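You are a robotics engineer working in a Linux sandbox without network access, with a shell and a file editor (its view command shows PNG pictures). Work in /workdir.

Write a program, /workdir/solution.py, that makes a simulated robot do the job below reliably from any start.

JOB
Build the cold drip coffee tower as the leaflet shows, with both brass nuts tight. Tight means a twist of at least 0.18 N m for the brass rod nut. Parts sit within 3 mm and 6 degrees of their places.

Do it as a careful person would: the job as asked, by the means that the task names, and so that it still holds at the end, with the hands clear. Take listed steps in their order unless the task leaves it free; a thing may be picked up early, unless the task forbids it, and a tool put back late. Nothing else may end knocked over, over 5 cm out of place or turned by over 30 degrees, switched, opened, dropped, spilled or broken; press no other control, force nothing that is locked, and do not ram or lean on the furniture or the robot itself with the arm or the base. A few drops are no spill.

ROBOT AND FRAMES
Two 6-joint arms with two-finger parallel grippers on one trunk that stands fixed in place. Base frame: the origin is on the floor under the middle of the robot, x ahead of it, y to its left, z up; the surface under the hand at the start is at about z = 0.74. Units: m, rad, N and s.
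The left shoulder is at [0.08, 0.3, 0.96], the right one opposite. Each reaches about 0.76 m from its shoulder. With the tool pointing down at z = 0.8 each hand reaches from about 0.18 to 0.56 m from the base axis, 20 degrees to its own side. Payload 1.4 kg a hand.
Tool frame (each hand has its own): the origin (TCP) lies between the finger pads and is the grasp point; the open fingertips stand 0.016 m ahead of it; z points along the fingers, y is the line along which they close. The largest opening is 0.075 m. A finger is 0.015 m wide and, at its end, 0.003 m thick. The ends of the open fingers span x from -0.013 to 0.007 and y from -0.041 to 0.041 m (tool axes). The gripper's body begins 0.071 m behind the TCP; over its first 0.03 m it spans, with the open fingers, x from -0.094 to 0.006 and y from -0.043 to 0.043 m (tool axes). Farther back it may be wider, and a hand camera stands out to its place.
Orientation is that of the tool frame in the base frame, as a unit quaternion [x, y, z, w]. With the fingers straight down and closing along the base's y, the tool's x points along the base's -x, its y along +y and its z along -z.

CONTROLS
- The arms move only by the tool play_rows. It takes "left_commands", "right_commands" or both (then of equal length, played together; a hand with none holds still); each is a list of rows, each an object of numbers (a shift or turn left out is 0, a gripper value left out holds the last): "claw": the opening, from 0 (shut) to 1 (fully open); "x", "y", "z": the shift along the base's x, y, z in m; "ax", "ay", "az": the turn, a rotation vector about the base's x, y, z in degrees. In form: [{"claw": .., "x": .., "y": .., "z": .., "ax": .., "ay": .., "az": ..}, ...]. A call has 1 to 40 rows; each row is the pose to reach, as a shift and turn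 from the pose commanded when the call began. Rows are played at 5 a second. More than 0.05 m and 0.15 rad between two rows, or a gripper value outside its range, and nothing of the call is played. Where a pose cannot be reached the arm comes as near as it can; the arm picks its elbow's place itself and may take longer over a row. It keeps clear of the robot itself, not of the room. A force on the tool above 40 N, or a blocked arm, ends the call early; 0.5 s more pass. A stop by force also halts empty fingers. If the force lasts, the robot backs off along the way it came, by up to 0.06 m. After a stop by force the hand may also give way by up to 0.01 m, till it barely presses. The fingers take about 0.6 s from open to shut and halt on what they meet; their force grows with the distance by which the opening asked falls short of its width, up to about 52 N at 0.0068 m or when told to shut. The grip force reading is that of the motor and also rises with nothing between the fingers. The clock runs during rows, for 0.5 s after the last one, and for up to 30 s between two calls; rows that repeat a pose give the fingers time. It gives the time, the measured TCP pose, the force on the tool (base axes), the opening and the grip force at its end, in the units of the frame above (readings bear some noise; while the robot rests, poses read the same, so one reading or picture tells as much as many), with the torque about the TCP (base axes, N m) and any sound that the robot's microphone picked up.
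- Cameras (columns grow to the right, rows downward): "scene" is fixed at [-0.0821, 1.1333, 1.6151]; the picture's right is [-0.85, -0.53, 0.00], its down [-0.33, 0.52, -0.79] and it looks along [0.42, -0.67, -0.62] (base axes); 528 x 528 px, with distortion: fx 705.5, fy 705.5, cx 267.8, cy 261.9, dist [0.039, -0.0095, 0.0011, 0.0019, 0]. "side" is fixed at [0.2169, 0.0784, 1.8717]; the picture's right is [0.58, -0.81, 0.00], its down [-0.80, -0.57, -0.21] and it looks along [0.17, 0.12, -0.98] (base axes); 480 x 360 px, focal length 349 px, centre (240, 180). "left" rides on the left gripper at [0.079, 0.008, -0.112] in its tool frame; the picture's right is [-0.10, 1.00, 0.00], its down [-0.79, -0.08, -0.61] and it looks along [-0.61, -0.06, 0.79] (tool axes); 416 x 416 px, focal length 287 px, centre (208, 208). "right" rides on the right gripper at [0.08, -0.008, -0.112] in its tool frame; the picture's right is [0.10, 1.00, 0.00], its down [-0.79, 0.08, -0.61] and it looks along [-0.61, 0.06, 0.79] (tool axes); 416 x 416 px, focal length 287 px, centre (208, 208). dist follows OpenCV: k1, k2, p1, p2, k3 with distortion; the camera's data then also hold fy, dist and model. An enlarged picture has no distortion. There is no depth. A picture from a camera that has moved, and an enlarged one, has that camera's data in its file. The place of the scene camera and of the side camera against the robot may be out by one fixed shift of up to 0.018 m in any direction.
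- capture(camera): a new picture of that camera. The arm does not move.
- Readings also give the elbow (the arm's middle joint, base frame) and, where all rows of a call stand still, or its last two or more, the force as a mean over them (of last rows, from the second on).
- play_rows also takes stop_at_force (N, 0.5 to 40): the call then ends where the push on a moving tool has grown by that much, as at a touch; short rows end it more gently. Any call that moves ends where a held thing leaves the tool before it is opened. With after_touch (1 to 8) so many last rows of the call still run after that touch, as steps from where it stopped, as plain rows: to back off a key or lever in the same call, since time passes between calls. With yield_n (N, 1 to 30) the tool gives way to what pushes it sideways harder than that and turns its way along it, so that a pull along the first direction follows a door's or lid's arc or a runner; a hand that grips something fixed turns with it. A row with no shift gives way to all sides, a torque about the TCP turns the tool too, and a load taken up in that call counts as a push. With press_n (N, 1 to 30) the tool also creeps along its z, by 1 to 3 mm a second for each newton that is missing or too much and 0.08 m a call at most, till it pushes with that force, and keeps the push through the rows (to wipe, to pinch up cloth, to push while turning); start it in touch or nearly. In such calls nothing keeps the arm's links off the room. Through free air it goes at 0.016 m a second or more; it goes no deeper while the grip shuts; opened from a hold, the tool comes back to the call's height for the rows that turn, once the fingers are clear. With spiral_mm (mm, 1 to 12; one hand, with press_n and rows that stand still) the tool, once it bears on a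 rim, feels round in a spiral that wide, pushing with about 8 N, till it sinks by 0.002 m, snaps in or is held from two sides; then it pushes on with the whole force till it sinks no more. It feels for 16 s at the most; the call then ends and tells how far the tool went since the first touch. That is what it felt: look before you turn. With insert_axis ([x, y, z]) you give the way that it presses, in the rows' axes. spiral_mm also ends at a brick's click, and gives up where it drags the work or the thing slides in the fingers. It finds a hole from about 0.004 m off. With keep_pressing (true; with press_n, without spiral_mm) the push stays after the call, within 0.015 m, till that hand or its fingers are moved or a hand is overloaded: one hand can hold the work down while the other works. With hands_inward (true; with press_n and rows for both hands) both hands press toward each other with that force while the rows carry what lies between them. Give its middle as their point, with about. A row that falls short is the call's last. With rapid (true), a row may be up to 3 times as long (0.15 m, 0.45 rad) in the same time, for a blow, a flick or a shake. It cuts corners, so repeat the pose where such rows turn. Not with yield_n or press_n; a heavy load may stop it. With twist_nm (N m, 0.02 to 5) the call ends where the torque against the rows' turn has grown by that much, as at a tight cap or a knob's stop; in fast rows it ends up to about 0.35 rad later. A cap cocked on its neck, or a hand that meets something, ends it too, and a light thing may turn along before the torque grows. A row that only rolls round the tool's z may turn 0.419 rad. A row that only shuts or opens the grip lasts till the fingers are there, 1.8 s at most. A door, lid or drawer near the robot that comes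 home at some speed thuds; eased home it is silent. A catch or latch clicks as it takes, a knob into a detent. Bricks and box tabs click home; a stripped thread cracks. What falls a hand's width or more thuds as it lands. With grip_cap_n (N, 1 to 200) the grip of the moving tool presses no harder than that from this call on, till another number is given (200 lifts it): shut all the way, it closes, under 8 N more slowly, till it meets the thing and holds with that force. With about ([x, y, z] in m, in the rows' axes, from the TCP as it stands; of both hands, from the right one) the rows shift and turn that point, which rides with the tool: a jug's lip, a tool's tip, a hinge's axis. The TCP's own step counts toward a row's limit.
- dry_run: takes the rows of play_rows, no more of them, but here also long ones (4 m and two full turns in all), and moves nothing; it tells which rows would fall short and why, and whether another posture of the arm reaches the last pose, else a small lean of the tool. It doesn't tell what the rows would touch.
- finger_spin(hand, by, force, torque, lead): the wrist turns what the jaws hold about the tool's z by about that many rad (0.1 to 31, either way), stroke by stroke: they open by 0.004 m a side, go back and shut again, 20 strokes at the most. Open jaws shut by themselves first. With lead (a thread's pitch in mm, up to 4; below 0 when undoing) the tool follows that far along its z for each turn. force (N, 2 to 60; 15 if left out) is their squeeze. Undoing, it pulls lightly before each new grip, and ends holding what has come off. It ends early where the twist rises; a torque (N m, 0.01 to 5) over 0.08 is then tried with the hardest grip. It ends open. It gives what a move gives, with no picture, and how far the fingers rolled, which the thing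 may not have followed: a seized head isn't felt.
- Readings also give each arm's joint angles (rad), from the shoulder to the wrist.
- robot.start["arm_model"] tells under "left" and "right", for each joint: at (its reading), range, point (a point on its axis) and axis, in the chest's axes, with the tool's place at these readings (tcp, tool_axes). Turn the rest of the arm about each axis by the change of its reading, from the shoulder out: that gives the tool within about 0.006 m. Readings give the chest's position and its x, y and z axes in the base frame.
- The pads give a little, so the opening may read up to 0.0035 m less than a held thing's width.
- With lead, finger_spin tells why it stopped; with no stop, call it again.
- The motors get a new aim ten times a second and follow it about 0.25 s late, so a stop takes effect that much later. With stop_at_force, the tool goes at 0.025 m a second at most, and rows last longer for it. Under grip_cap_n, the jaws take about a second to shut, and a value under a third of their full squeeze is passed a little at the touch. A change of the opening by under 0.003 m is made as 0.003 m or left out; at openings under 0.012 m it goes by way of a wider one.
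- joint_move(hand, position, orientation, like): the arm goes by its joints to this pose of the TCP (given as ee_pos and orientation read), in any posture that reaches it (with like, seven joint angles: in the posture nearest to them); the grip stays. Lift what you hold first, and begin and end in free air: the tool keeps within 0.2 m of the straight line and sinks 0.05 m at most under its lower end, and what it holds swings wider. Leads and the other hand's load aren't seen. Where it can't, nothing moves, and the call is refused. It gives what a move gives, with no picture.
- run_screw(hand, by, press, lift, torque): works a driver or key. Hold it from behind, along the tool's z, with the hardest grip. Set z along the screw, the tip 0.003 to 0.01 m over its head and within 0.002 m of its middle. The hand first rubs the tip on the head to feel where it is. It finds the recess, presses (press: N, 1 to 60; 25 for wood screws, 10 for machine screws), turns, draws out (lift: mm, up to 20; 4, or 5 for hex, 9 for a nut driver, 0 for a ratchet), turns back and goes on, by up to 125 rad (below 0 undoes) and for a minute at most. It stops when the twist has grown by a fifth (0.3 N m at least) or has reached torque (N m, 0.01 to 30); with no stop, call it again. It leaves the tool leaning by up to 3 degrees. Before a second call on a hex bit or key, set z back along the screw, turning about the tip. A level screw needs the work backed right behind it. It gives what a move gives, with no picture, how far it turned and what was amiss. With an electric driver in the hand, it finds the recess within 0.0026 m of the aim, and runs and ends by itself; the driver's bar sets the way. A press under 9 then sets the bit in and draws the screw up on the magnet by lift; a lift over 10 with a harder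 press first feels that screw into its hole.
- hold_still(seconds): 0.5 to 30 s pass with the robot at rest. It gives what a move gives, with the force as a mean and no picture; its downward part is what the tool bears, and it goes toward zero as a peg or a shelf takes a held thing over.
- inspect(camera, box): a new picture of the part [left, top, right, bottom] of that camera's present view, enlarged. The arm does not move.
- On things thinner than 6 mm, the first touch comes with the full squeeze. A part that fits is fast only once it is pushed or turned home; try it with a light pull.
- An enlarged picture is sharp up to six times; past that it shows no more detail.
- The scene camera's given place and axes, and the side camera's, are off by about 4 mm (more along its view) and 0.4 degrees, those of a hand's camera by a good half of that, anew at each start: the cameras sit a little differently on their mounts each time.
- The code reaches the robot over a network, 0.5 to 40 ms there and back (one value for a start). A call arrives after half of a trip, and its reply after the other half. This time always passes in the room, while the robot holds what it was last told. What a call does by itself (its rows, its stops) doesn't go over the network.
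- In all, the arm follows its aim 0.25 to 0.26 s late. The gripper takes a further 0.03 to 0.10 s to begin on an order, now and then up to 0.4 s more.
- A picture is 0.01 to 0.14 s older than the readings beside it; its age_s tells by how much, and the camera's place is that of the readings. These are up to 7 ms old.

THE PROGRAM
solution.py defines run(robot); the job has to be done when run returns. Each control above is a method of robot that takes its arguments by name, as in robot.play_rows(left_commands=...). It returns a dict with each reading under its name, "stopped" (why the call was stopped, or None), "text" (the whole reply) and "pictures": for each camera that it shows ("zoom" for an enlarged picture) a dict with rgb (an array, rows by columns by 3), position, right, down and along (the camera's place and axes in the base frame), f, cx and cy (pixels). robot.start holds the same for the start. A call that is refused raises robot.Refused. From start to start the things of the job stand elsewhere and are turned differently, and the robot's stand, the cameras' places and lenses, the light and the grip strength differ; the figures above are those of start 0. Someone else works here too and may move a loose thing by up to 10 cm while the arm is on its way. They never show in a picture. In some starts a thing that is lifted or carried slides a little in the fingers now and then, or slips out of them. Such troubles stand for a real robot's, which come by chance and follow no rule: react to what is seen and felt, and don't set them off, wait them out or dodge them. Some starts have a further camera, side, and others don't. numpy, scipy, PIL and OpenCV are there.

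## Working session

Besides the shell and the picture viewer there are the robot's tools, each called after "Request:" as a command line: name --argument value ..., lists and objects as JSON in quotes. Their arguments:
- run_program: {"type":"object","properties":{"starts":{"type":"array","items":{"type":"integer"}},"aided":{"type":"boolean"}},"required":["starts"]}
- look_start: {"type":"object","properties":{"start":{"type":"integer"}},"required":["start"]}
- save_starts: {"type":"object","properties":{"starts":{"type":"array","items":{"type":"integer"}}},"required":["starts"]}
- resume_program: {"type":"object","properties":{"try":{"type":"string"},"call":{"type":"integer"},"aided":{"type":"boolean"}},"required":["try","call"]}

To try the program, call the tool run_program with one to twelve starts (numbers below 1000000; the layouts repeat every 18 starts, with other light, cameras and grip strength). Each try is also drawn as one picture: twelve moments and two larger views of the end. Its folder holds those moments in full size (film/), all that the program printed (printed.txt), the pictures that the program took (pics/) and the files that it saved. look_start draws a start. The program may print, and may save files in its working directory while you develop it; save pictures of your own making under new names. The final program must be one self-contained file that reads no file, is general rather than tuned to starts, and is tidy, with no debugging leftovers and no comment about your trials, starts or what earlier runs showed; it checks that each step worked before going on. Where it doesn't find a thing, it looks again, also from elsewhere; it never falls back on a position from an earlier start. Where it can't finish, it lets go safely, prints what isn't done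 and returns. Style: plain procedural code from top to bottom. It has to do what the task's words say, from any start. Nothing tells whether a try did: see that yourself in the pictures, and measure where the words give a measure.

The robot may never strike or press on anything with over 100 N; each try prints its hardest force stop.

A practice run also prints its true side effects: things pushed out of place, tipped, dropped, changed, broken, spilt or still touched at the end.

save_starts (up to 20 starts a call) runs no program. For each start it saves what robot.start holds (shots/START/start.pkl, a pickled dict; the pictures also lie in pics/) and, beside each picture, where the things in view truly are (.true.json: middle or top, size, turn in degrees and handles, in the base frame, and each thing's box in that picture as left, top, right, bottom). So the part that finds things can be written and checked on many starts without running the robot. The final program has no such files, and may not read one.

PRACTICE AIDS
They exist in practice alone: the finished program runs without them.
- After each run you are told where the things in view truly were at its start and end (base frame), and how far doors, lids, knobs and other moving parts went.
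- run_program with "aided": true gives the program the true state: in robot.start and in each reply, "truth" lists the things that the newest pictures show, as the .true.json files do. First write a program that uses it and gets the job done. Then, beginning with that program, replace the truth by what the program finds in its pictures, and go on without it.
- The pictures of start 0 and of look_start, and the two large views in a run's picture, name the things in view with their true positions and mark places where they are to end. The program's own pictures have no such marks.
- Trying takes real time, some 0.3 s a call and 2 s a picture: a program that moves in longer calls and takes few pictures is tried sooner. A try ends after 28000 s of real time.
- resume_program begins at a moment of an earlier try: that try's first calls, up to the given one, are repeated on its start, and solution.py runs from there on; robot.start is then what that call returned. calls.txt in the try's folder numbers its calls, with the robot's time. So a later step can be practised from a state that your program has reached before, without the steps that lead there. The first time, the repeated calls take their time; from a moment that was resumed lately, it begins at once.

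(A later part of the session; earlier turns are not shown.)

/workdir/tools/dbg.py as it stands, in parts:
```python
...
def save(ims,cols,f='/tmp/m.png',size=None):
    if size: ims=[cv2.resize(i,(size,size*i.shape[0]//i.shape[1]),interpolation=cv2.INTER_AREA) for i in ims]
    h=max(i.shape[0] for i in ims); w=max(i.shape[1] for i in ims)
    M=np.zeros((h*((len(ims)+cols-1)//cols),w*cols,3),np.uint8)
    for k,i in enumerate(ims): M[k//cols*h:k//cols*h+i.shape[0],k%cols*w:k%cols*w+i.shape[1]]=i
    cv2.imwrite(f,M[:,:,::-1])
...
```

View /tmp/m.png

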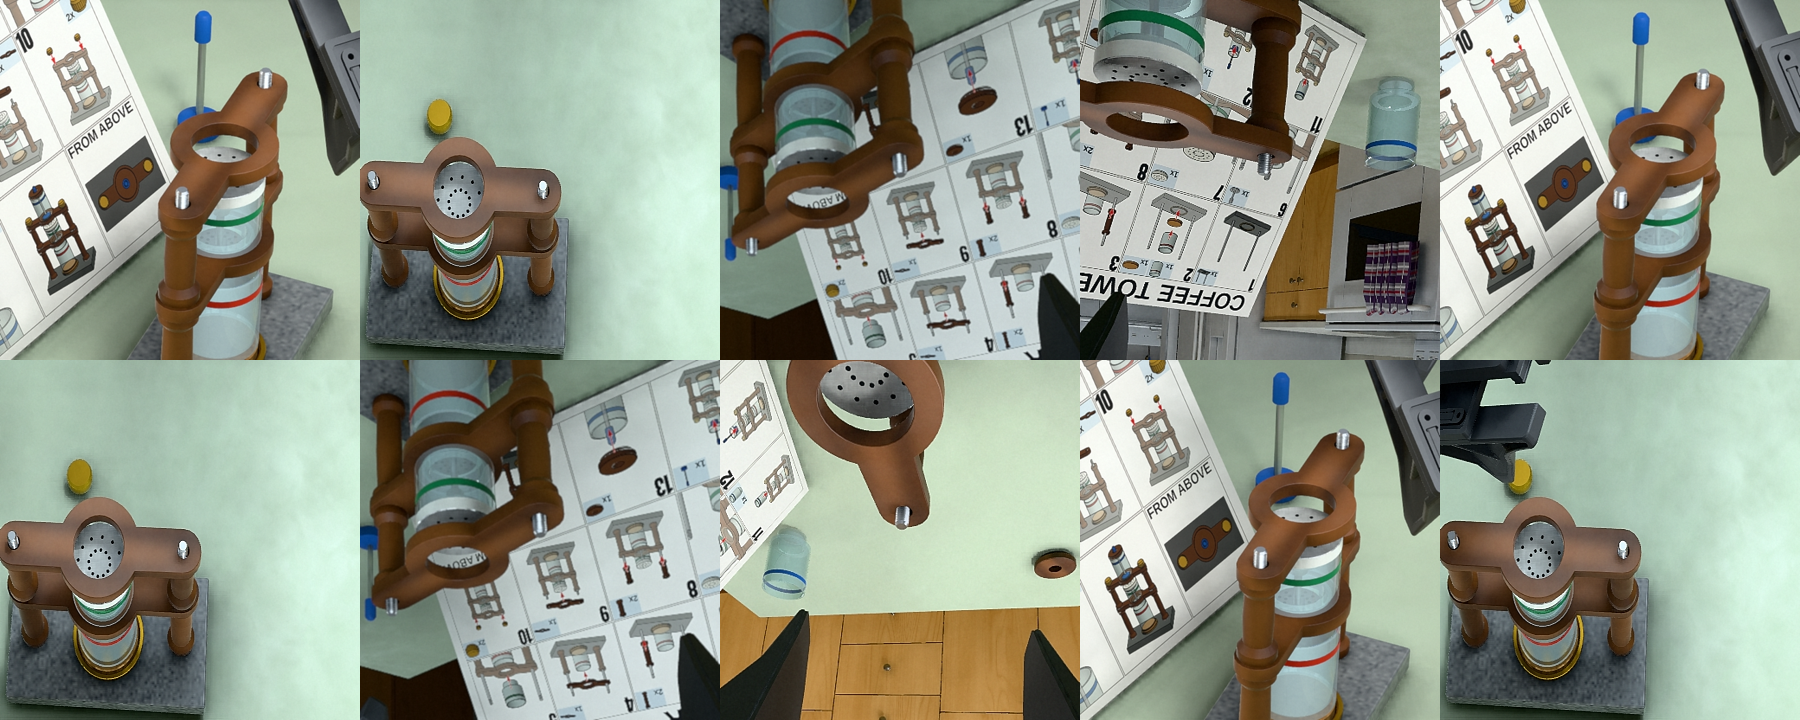

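View /workdir/runs/042_start316/film.png

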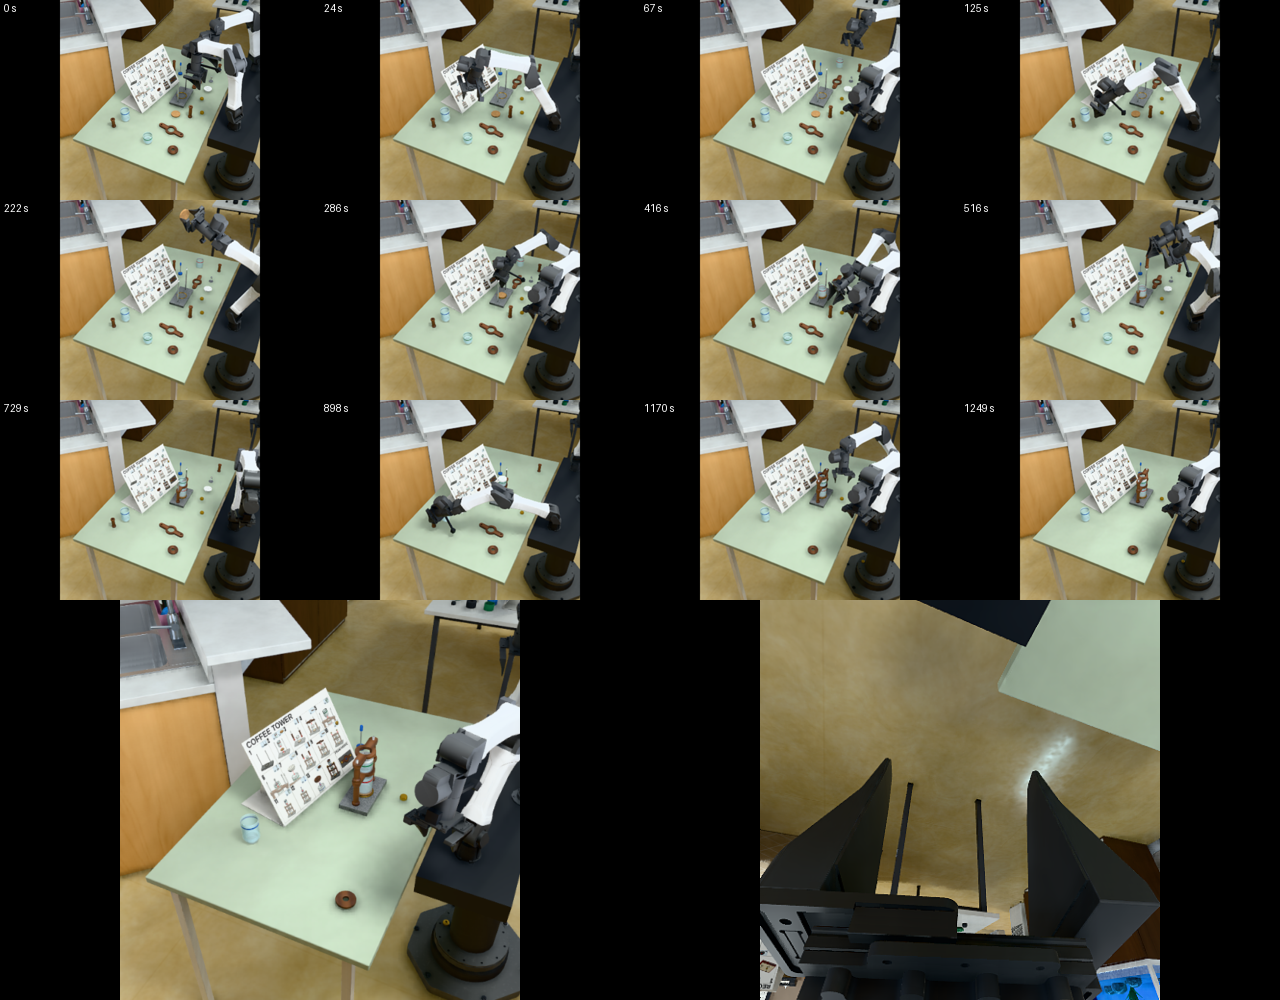

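View /workdir/runs/042_start321/film.png

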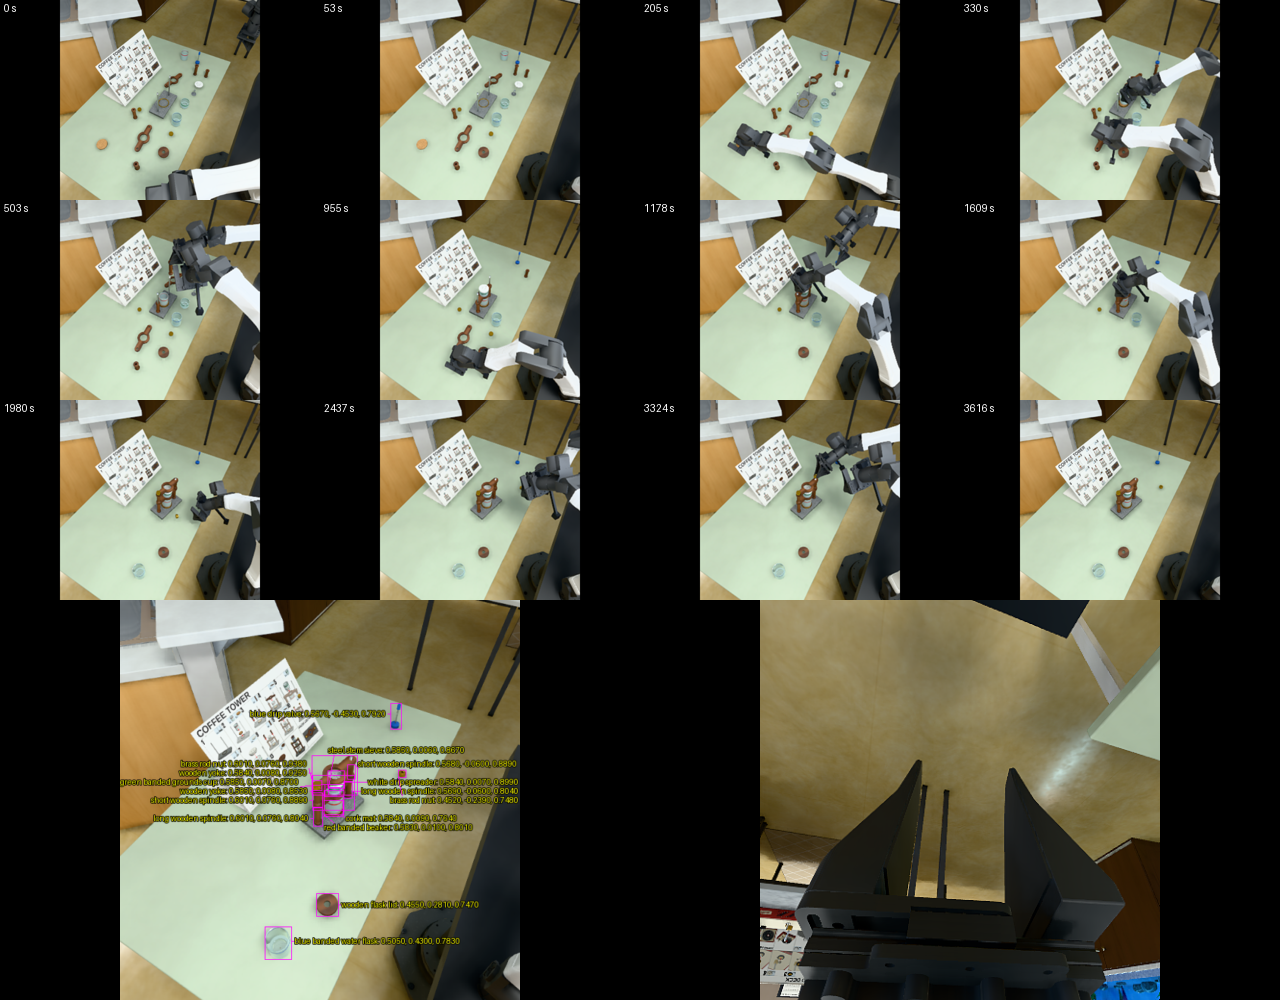

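```bash
cd /workdir; sed -n 672,706p runs/042_start316/calls.txt | awk '{printf "%s:%s:%s ", $1,$2,substr($4,1,4)}'; echo; ls runs/042_start316/pics/*.png | xargs -n1 basename | sort -n | awk -F_ '$1>=715&&$1<=756' | tr '\n' ' '; echo; ls runs/042_start321/pics/*.png | wc -l;  ls runs/042_start321/pics/*.png | xargs -n1 basename | sort -n | awk -F_ '$1>=1150&&$1<=1700{printf "%s%s ", $1, substr($2,1,1)}'; echo; for d in runs/03[2-9]_* runs/04*; do echo -n "$(basename $d) $(stat -c %y $d/film.png | cut -c12-16) $(wc -l < $d/calls.txt); "; done
cat > /tmp/mos.py <<'E'
import sys,glob,os
from PIL import Image,ImageDraw
run,a,b=sys.argv[1],int(sys.argv[2]),int(sys.argv[3]); step=int(sys.argv[4]) if len(sys.argv)>4 else 1
n=lambda f:int(os.path.basename(f).split('_')[0])
fs=[f for f in sorted(glob.glob(f'runs/{run}/pics/*.png'),key=n) if a<=n(f)<=b][::step][:24]
S=300
o=Image.new('RGB',(S*6,S*((len(fs)+5)//6)))
for i,f in enumerate(fs):
    m=Image.open(f).convert('RGB').resize((S,S)); ImageDraw.Draw(m).text((3,3),os.path.basename(f),fill=(255,0,0)); o.paste(m,(S*(i%6),S*(i//6)))
o.save(sys.argv[5] if len(sys.argv)>5 else '/tmp/m.png')
E
python3 /tmp/mos.py 042_start316 728 756 1
```

```text
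672:1058.0:play 673:1059.5:play 674:1060.6:play 675:1061.7:play 676:1062.8:play 677:1063.9:play 678:1065.0:play 679:1065.8:play 680:1066.8:play 681:1068.8:play 682:1068.8:capt 683:1068.8:insp 684:1068.9:insp 685:1069.0:insp 686:1078.2:play 687:1078.9:join 688:1083.5:play 689:1083.5:capt 690:1083.5:insp 691:1083.6:insp 692:1085.7:play 693:1085.7:capt 694:1087.6:play 695:1089.3:play 696:1090.7:play 697:1091.8:play 698:1093.7:play 699:1095.8:play 700:1098.6:play 701:1099.4:join 702:1100.3:join 703:1104.8:play 704:1104.8:insp 705:1104.8:insp 706:1104.9:insp 
715_zoom.png 716_zoom.png 717_zoom.png 729_left.png 730_zoom.png 731_zoom.png 732_zoom.png 736_left.png 737_zoom.png 738_zoom.png 740_left.png 751_zoom.png 752_zoom.png 753_zoom.png 
916
1182l 1183z 1204l 1205z 1216l 1217z 1227l 1228z 1229z 1230z 1233l 1234z 1235z 1241l 1242z 1244l 1259l 1260z 1261z 1267l 1268z 1269z 1277l 1278z 1279z 1282l 1283z 1284z 1290l 1291z 1292z 1295l 1296z 1297z 1306l 1307z 1308z 1314l 1315z 1316z 1318l 1319z 1320z 1322l 1323z 1324z 1328z 1329z 1330z 1333z 1335z 1339l 1340z 1341z 1345l 1346z 1347z 1349l 1357z 1358z 1360l 1361z 1366z 1367z 1368z 1370z 1373z 1378r 1379z 1381r 1390r 1391z 1393r 1394z 1404r 1405z 1407r 1417z 1418r 1419z 1427z 1428r 1429z 1436z 1437r 1438z 1444z 1445r 1446z 1448z 1449r 1450z 1455z 1456r 1457z 1460z 1461r 1462z 1464z 1465r 1466z 1472l 1473z 1474z 1476l 1491l 1492z 1493z 1496l 1497z 1498z 1501l 1502z 1503z 1505l 1506z 1507z 1510l 1511z 1512z 1522l 1523z 1524z 1532l 1533z 1534z 1545l 1546z 1547z 1549l 1550z 1551z 1553l 1554z 1555z 1558l 1559z 1561l 1562z 1572r 1573z 1575r 1585z 1586r 1587z 1594z 1595r 1596z 1603z 1604r 1605z 1608z 1609r 1610z 1613z 1614r 1615z 1624z 1625r 1626z 1634z 1635r 1636z 1638z 1639r 1640z 1643z 1644r 1645z 1651z 1652r 1653z 1661z 1662r 1663z 1665z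 1666r 1667z 1670z 1671r 1672z 1683z 1684r 1685z 1694z 1695r 1696z 1698z 1699r 1700z 
032_start126 00:00 1121; 032_start128 00:00 1201; 032_start129 00:00 1364; 032_start131 00:00 1385; 032_start132 00:00 1276; 032_start133 00:00 1473; 032_start135 00:00 2259; 032_start136 00:00 1173; 033_start135 00:00 1551; 034_start137 00:00 2006; 034_start138 00:00 1241; 034_start139 00:00 1401; 034_start140 00:00 1249; 034_start145 00:00 1339; 034_start148 00:00 1244; 034_start152 00:00 1260; 034_start231 00:00 1805; 035_start142 00:00 1515; 035_start143 00:00 1223; 035_start144 00:00 1203; 035_start147 00:00 1396; 035_start149 00:00 1558; 035_start153 00:00 1500; 035_start155 00:00 1151; 035_start249 00:00 1624; 036_start153 00:00 1166; 037_start153 00:00 1262; 038_start137 00:00 1112; 039_start300 00:00 1214; 039_start301 00:00 1246; 039_start302 00:00 1241; 039_start303 00:00 2169; 039_start304 00:00 1315; 039_start305 00:00 1364; 039_start306 00:00 1250; 039_start307 00:00 1215; 040_start137 00:00 459; 040_start153 00:00 472; 040_start300 00:00 490; 040_start301 00:00 1031; 040_start303 00:00 556; 040_start307 00:00 506; 041_start308 00:00 1264; 041_start309 00:00 1536; 041_start310 00:00 1214; 041_start311 00:00 1279; 041_start312 00:00 1371; 041_start313 00:00 1275; 041_start314 00:00 1242; 041_start315 00:00 1216; 042_start316 00:00 779; 042_start317 00:00 1197; 042_start318 00:00 1251; 042_start319 00:00 1670; 042_start320 00:00 1542; 042_start321 00:00 2588; 042_start322 00:00 1329; 042_start323 00:00 1169; 
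```

View /tmp/m.png

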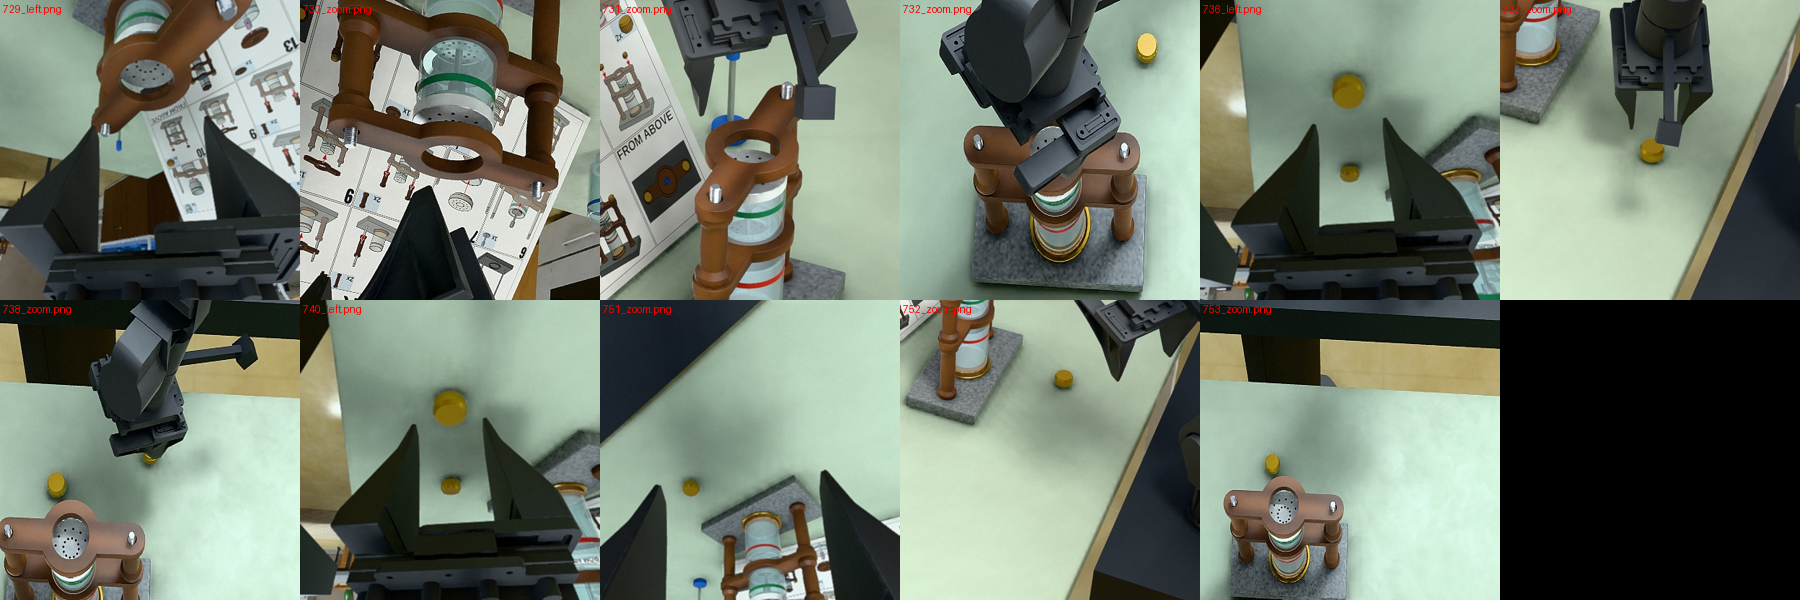

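```bash
cd /workdir; python3 /tmp/mos.py 042_start321 1570 1655 1; python3 /tmp/mos.py 042_start321 1357 1466 1 /tmp/m2.png; cat src/50_motion.py | sed -n '/^def course/,$p'; cat src/87_check.py
```

```text
def course(hand, mark, goal):
    """The arm's frames after a dip to the goal's height, and by what twist a mark on the tool would miss the goal."""
    frames = frames_at(hand, sunk(hand, links_now(hand), mark[:3, 3], goal[2, 3]))
    return frames, twist_between(frames[5] @ mark, goal)


def poise(robot, hand, mark, goal, height, tolerance):
    """Brings a mark on the tool about so high over its goal that a dip would take it there.
    The last millimetres across are made by the wrist alone, which has the least friction."""
    point = mark[:3, 3]
    # On its way down, the tool tends to come to rest a little low.
    start = frames_at(hand, sunk(hand, solve_joints(hand, goal @ inverse(mark)), point, goal[2, 3] + height + 2 * MM))[5]
    weights = np.array([1, 1, 1, 0.02, 0.02, 0.06])
    for attempt in range(20):
        links = links_now(hand)
        frames, miss = course(hand, mark, goal)
        excess = apply(tool_now(hand), point)[2] - goal[2, 3] - height
        distance = np.linalg.norm(miss * [1, 1, 0, 0.25, 0.25, 0.1])
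        if excess < -0.6 * height and distance < 0.02:
            done = follow(robot, hand, [sunk(hand, links, point, goal[2, 3] + height)])
        elif excess > 6 * MM or distance > (5 + attempt / 3) * MM:
            done = glide(robot, hand, start, 0.008)
        else:
            J = jacobian(frames, apply(frames[5], point))[:, [1, 3, 4, 5]] * weights[:, None]
            step = np.linalg.solve(J.T @ J + 0.0005 * np.eye(4), J.T @ (miss * weights))
            if np.linalg.norm(J @ step) < tolerance * (1 + attempt / 12):
                return True
            step[np.linalg.norm(J * step, axis=0) < 0.5 * tolerance] = 0
            done = follow(robot, hand, [links + np.r_[0, 0, 0, step[1:]]])
        if not done:
            break
    return False


def dip(robot, hand, point, z, slack=0.8 * MM, firmness=1.0):
    """Sinks a point on the tool to the height z by the shoulder alone, while friction holds the
    other joints. It ends at a touch of a few newtons. Tells whether it got there."""
    arm = ARMS[hand]
    before, drag, touch = arm["gears"], usual_drag(arm["gears"])[0, 1], firmness * TOUCH_LAG
    for _ in range(8):
        lag = arm["aim"][1] - arm["gears"][1]
        touches = lag > drag + 0.8 * touch or (before - arm["gears"])[2:4].sum() > 0.01
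        if touches or apply(tool_now(hand), point)[2] < z + slack:
            break
        rest = (sunk(hand, links_now(hand), point, z) - links_now(hand))[1]
        first = max(lag, 0.7 * drag)
        leads = np.linspace(first, min(first + max(rest, 0.005), drag + touch), 2 + int(min(rest, 0.03) / 0.008))
        if not play(robot, hand, [arm["aim"] + SHOULDER * (lead - lag) for lead in (*leads, leads[-1])]):
            break
    return apply(tool_now(hand), point)[2] < z + slack


def set_opening(robot, hand, opening, force=200):
    return play(robot, hand, [ARMS[hand]["aim"]] * 2, opening, grip_cap_n=force)


# ---------------------------------------------------------------- the last check

SWING = np.eye(6)[4]
# For each vessel: how far the work on the tower may have made it creep (what it carries has some play
# of its own), and how high over its foot it is nudged back (mm).
NUDGES = {"flask": (1.8, 35), "cup": (1.8, 35), "beaker": (2.3, 20)}


def off_centre(robot, part):
    """Measures by how much a part of the tower is seen to stand aside of its place."""
    seat = part.pop("seat")
    sides = examine(robot, part, middle_of(part), 0.6)[1]
    part["seat"] = seat
    return (part["T"] - the("base")["T"] @ seat)[:3, 3] * [1, 1, 0] * (sides > 0)


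def plan_nudge(part, offset):
    """The hand, the side of a vessel that its shut fingers are to push, the posture to start from, and the swing
    of the wrist that pushes by a millimetre. None if the side to which the vessel is off can't be reached."""
    turns = np.array([tool_pose(np.zeros(3), heading * DEG, tilt * DEG) @ upright(0, 0, -14 * MM, roll * DEG)
                      for heading in range(-120, 121, 12) for tilt in range(40, 90, 10) for roll in range(-90, 91, 30)])
    centre, plans = part["T"][:3, 3] + UP * NUDGES[part["kind"]][1] * MM, [(np.inf,)]
    for aside in np.array([0, -20, 20, -40, 40, -55, 55]) * DEG:
        side = turn(UP * aside) @ unit(offset)
        tools = shifted(turns, centre + side * (SHAPES[part["kind"]]["radius"] + 3 * MM))
        for hand in HANDS:
            links = solve_joints(hand, tools)
            lever = (tools - frames_at(hand, links + 0.01 * SWING)[:, 5])[:, :3, 3] @ side / 0.01
            good = (joint_room(hand, links) > 0.15) & (links[:, 2] > STEADY_ELBOW) & (np.abs(lever) > 0.1)
            if good.any():
                links, steps = links[good], SWING * MM / lever[good, None]
                free = np.minimum(clearance(hand, links - 10 * steps, 0.0, THINGS),
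                                  clearance(hand, links + 3 * steps, 0.0, without(THINGS, part)))
                costs = 0.4 / np.abs(lever[good]) + np.linalg.norm(offset) * abs(np.sin(aside)) / MM
                costs += np.where(free > 5 * MM, 0.012 / free.clip(MM), np.inf)
                best = costs.argmin()
                plans.append((costs[best], hand, side, links[best] - 10 * steps[best], steps[best]))
    cost, *plan = min(plans, key=lambda plan: plan[0])
    return plan if np.isfinite(cost) else None


def nudge(robot, part, hand, side, start, step):
    """Pushes a vessel from one side till it is seen to stand in the middle. The wrist's swing is soft and steady."""
    arm = ARMS[hand]
    if not (park(robot, OTHER[hand], middle_of(part)[None]) and travel(robot, hand, start, 0.0)):
        return
    bring_observer(robot, hand, middle_of(part), 0)
    follow(robot, hand, [links_now(hand) + 2 * step])
    for _ in range(24):
        strained = abs(arm["aim"] - arm["gears"]) @ SWING > 0.08
        if strained or off_centre(robot, part) @ side < 0.7 * MM or not play(robot, hand, [arm["aim"] + step]):
            break
    follow(robot, hand, [links_now(hand) - 8 * step], free=False)
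    back_out(robot, hand)


def recentre(robot, part):
    """Nudges a vessel back that has crept off its place. Tells whether it ends within 3 mm of it."""
    for attempt in range(3):
        for hand in HANDS:
            look_at(robot, hand, middle_of(part), -0.6 * SIDE[hand], 0.3)
        offset = off_centre(robot, part)
        plan = attempt < 2 and np.linalg.norm(offset) > NUDGES[part["kind"]][0] * MM and plan_nudge(part, offset)
        if not plan:
            break
        nudge(robot, part, *plan)
    return np.linalg.norm(offset) < 3 * MM
```

View /tmp/m.png

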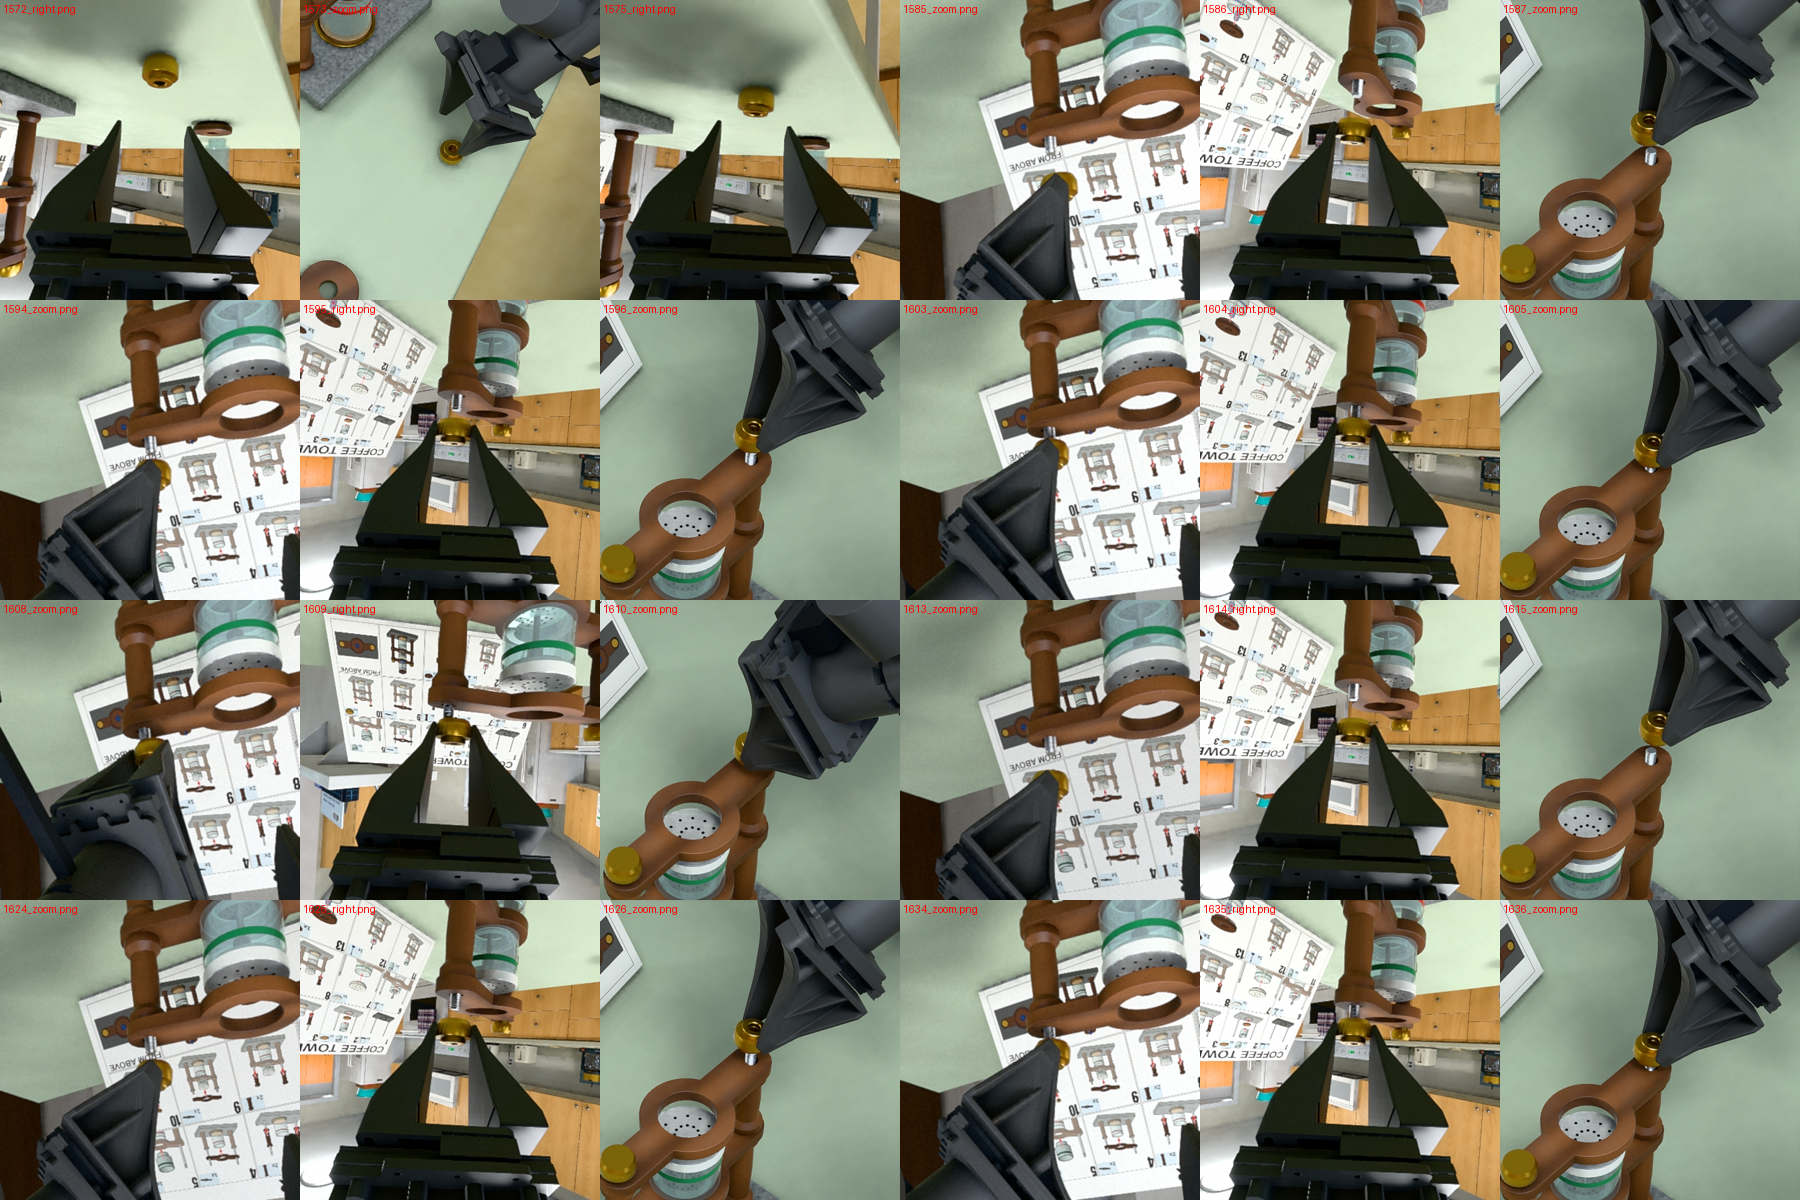

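```bash
cd /workdir; python3 /tmp/mos.py 042_start321 1306 1382 1 /tmp/m.png; python3 /tmp/mos.py 042_start321 1346 1420 1 /tmp/m2.png; sed -n '/^def shows_yaw/,/^def /p' src/*.py; sed -n '/^def plan_righting/,$p' src/70_grasp.py; sed -n '/^def resting/,/^def /p' src/*.py; sed -n '/^def take_view/,/^def /p' src/*.py;  sed -n '/^def table_place/,/^def /p' src/*.py; grep -n "fallen" src/*.py
```

```text
def shows_yaw(thing):
    return thing["kind"] in SEARCH_YAWS or np.sin(lean_of(thing["T"])) > 0.5


def on_table(thing, shift):
def plan_righting(part):
    """The hand and grasp with which to take a toppled part, and a place on the table where it is let go:
    upright if that can be done, else on its side, or tipped so far that it sinks onto its foot. None if there is no way."""
    kind = part["kind"]
    lift, opening, tools = hover_height(kind), wide_opening(kind), grasps(kind, np.arange(-148, 149, 4) * DEG)
    takes = part["T"] @ tools
    takes[..., 2, 3] += (TABLE + 9 * MM - apply_each(takes, PAD[None])[..., 0, 2]).clip(0)
    taking = {hand: strain(hand, takes, 0, lift, opening, THINGS)[0][0] + slope_cost(takes) for hand in HANDS}
    for lean, drop in ((0, 4.5 * MM), (TOPPLED[kind][0], 4.5 * MM) if kind in TOPPLED else (65, 0.03)):
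        plans = [(np.inf,)]
        for hand in [hand for hand in HANDS if np.isfinite(taking[hand].min())]:
            rows = np.isfinite(taking[hand].min(1))
            for spot in free_spots(part, [hand])[:6]:
                poses = np.array([resting(kind, *spot[:2, 3], yaw, lean * DEG) @ upright(0, 0, 0, spin)
                                  for yaw in HEADINGS for spin in (0, np.pi)])
                leaving = strain(hand, poses @ tools[rows, :1], drop, lift + drop, opening, without(THINGS, part))[0].min(0)
                # With its foot away from the robot, a lying part is easiest to stand up.
                leaving += 2 * poses[:, :3, 2] @ turn(UP * bearing(hand, spot[:3, 3]))[:, 0] * (kind in TOPPLED)
                cost, index = best_grasp(kind, taking[hand][rows], leaving)
                plans.append((cost, hand, inverse(part["T"]) @ takes[rows][index],
                              table_place(poses[leaving[index[0]].argmin()], drop)))
        cost, *plan = min(plans, key=lambda plan: plan[0])
        if np.isfinite(cost):
            return plan
    return None


def table_place(T, drop=4.5 * MM):
    return {"T": T, "gate": 0.0, "over": drop + 0.01, "drop": drop, "turn": 0.0, "leeway": 6 * MM}


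def pose_of(place):
    """A place on the tower goes with the part that it lies on."""
    return place["on"]["T"] @ inverse(place["on"]["seat"]) @ place["seat"] if "seat" in place else place["T"]


def resting(kind, x, y, yaw, lean):
    """The pose of a thing that rests on the table, with its middle over x, y."""
    R = turn(UP * yaw) @ turn([0, lean, 0])
    foot = [x, y] - R[:2, 2] * SHAPES[kind]["height"] / 2
    return pose(R, [*foot, TABLE - (SHAPES[kind]["points"] @ R[2]).min(initial=0)])


def among_solids(thing, points):
def take_view(robot, camera, centre=None, radius=0.0):
    """A new view of a camera, or an enlarged one of a ball round centre."""
    lens = lens_now(camera)
    share = 1.0
    if centre is not None:
        share = 2 * radius * lens["f"] / np.linalg.norm(centre - lens["T"][:3, 3]) / lens["size"].min()
    if share > 0.8 and camera in HANDS:
        picture = robot.capture(camera=camera)["pictures"][camera]
    else:
        half = lens["size"] * np.clip(share, 1 / 6, 0.8) / 2
        middle = np.clip(project(lens, centre), half, lens["size"] - half)
        box = np.r_[middle - half, middle + half].round().astype(int).tolist()
        picture = robot.inspect(camera=camera, box=box)["pictures"]["zoom"]
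    view = dict(make_view(picture, camera), T=lens["T"].copy())
    if camera in HANDS:
        view["gears"] = ARMS[camera]["gears"]
    return hide_arms(view)


def take_mosaic(robot, camera):
def table_place(T, drop=4.5 * MM):
    return {"T": T, "gate": 0.0, "over": drop + 0.01, "drop": drop, "turn": 0.0, "leeway": 6 * MM}


def pose_of(place):
src/65_watch.py:198:    if part.get("fallen") and part["kind"] in ("nut", "lid", "spreader"):
src/65_watch.py:200:        part["fallen"] = shows_yaw(part)
src/80_steps.py:13:        arm["held"].update(lost=True, fallen=True)
src/80_steps.py:261:            part["lost"] = part["fallen"] = "seat" not in place and (drop > 5 * MM or lean_of(pose_of(place)) > 1)
src/80_steps.py:351:            part["lost"] = part["fallen"] = False
src/80_steps.py:353:    part["lost"] = part["fallen"] = not sides
src/90_run.py:46:            # It may have fallen into its place, or onto the tower close by.
```

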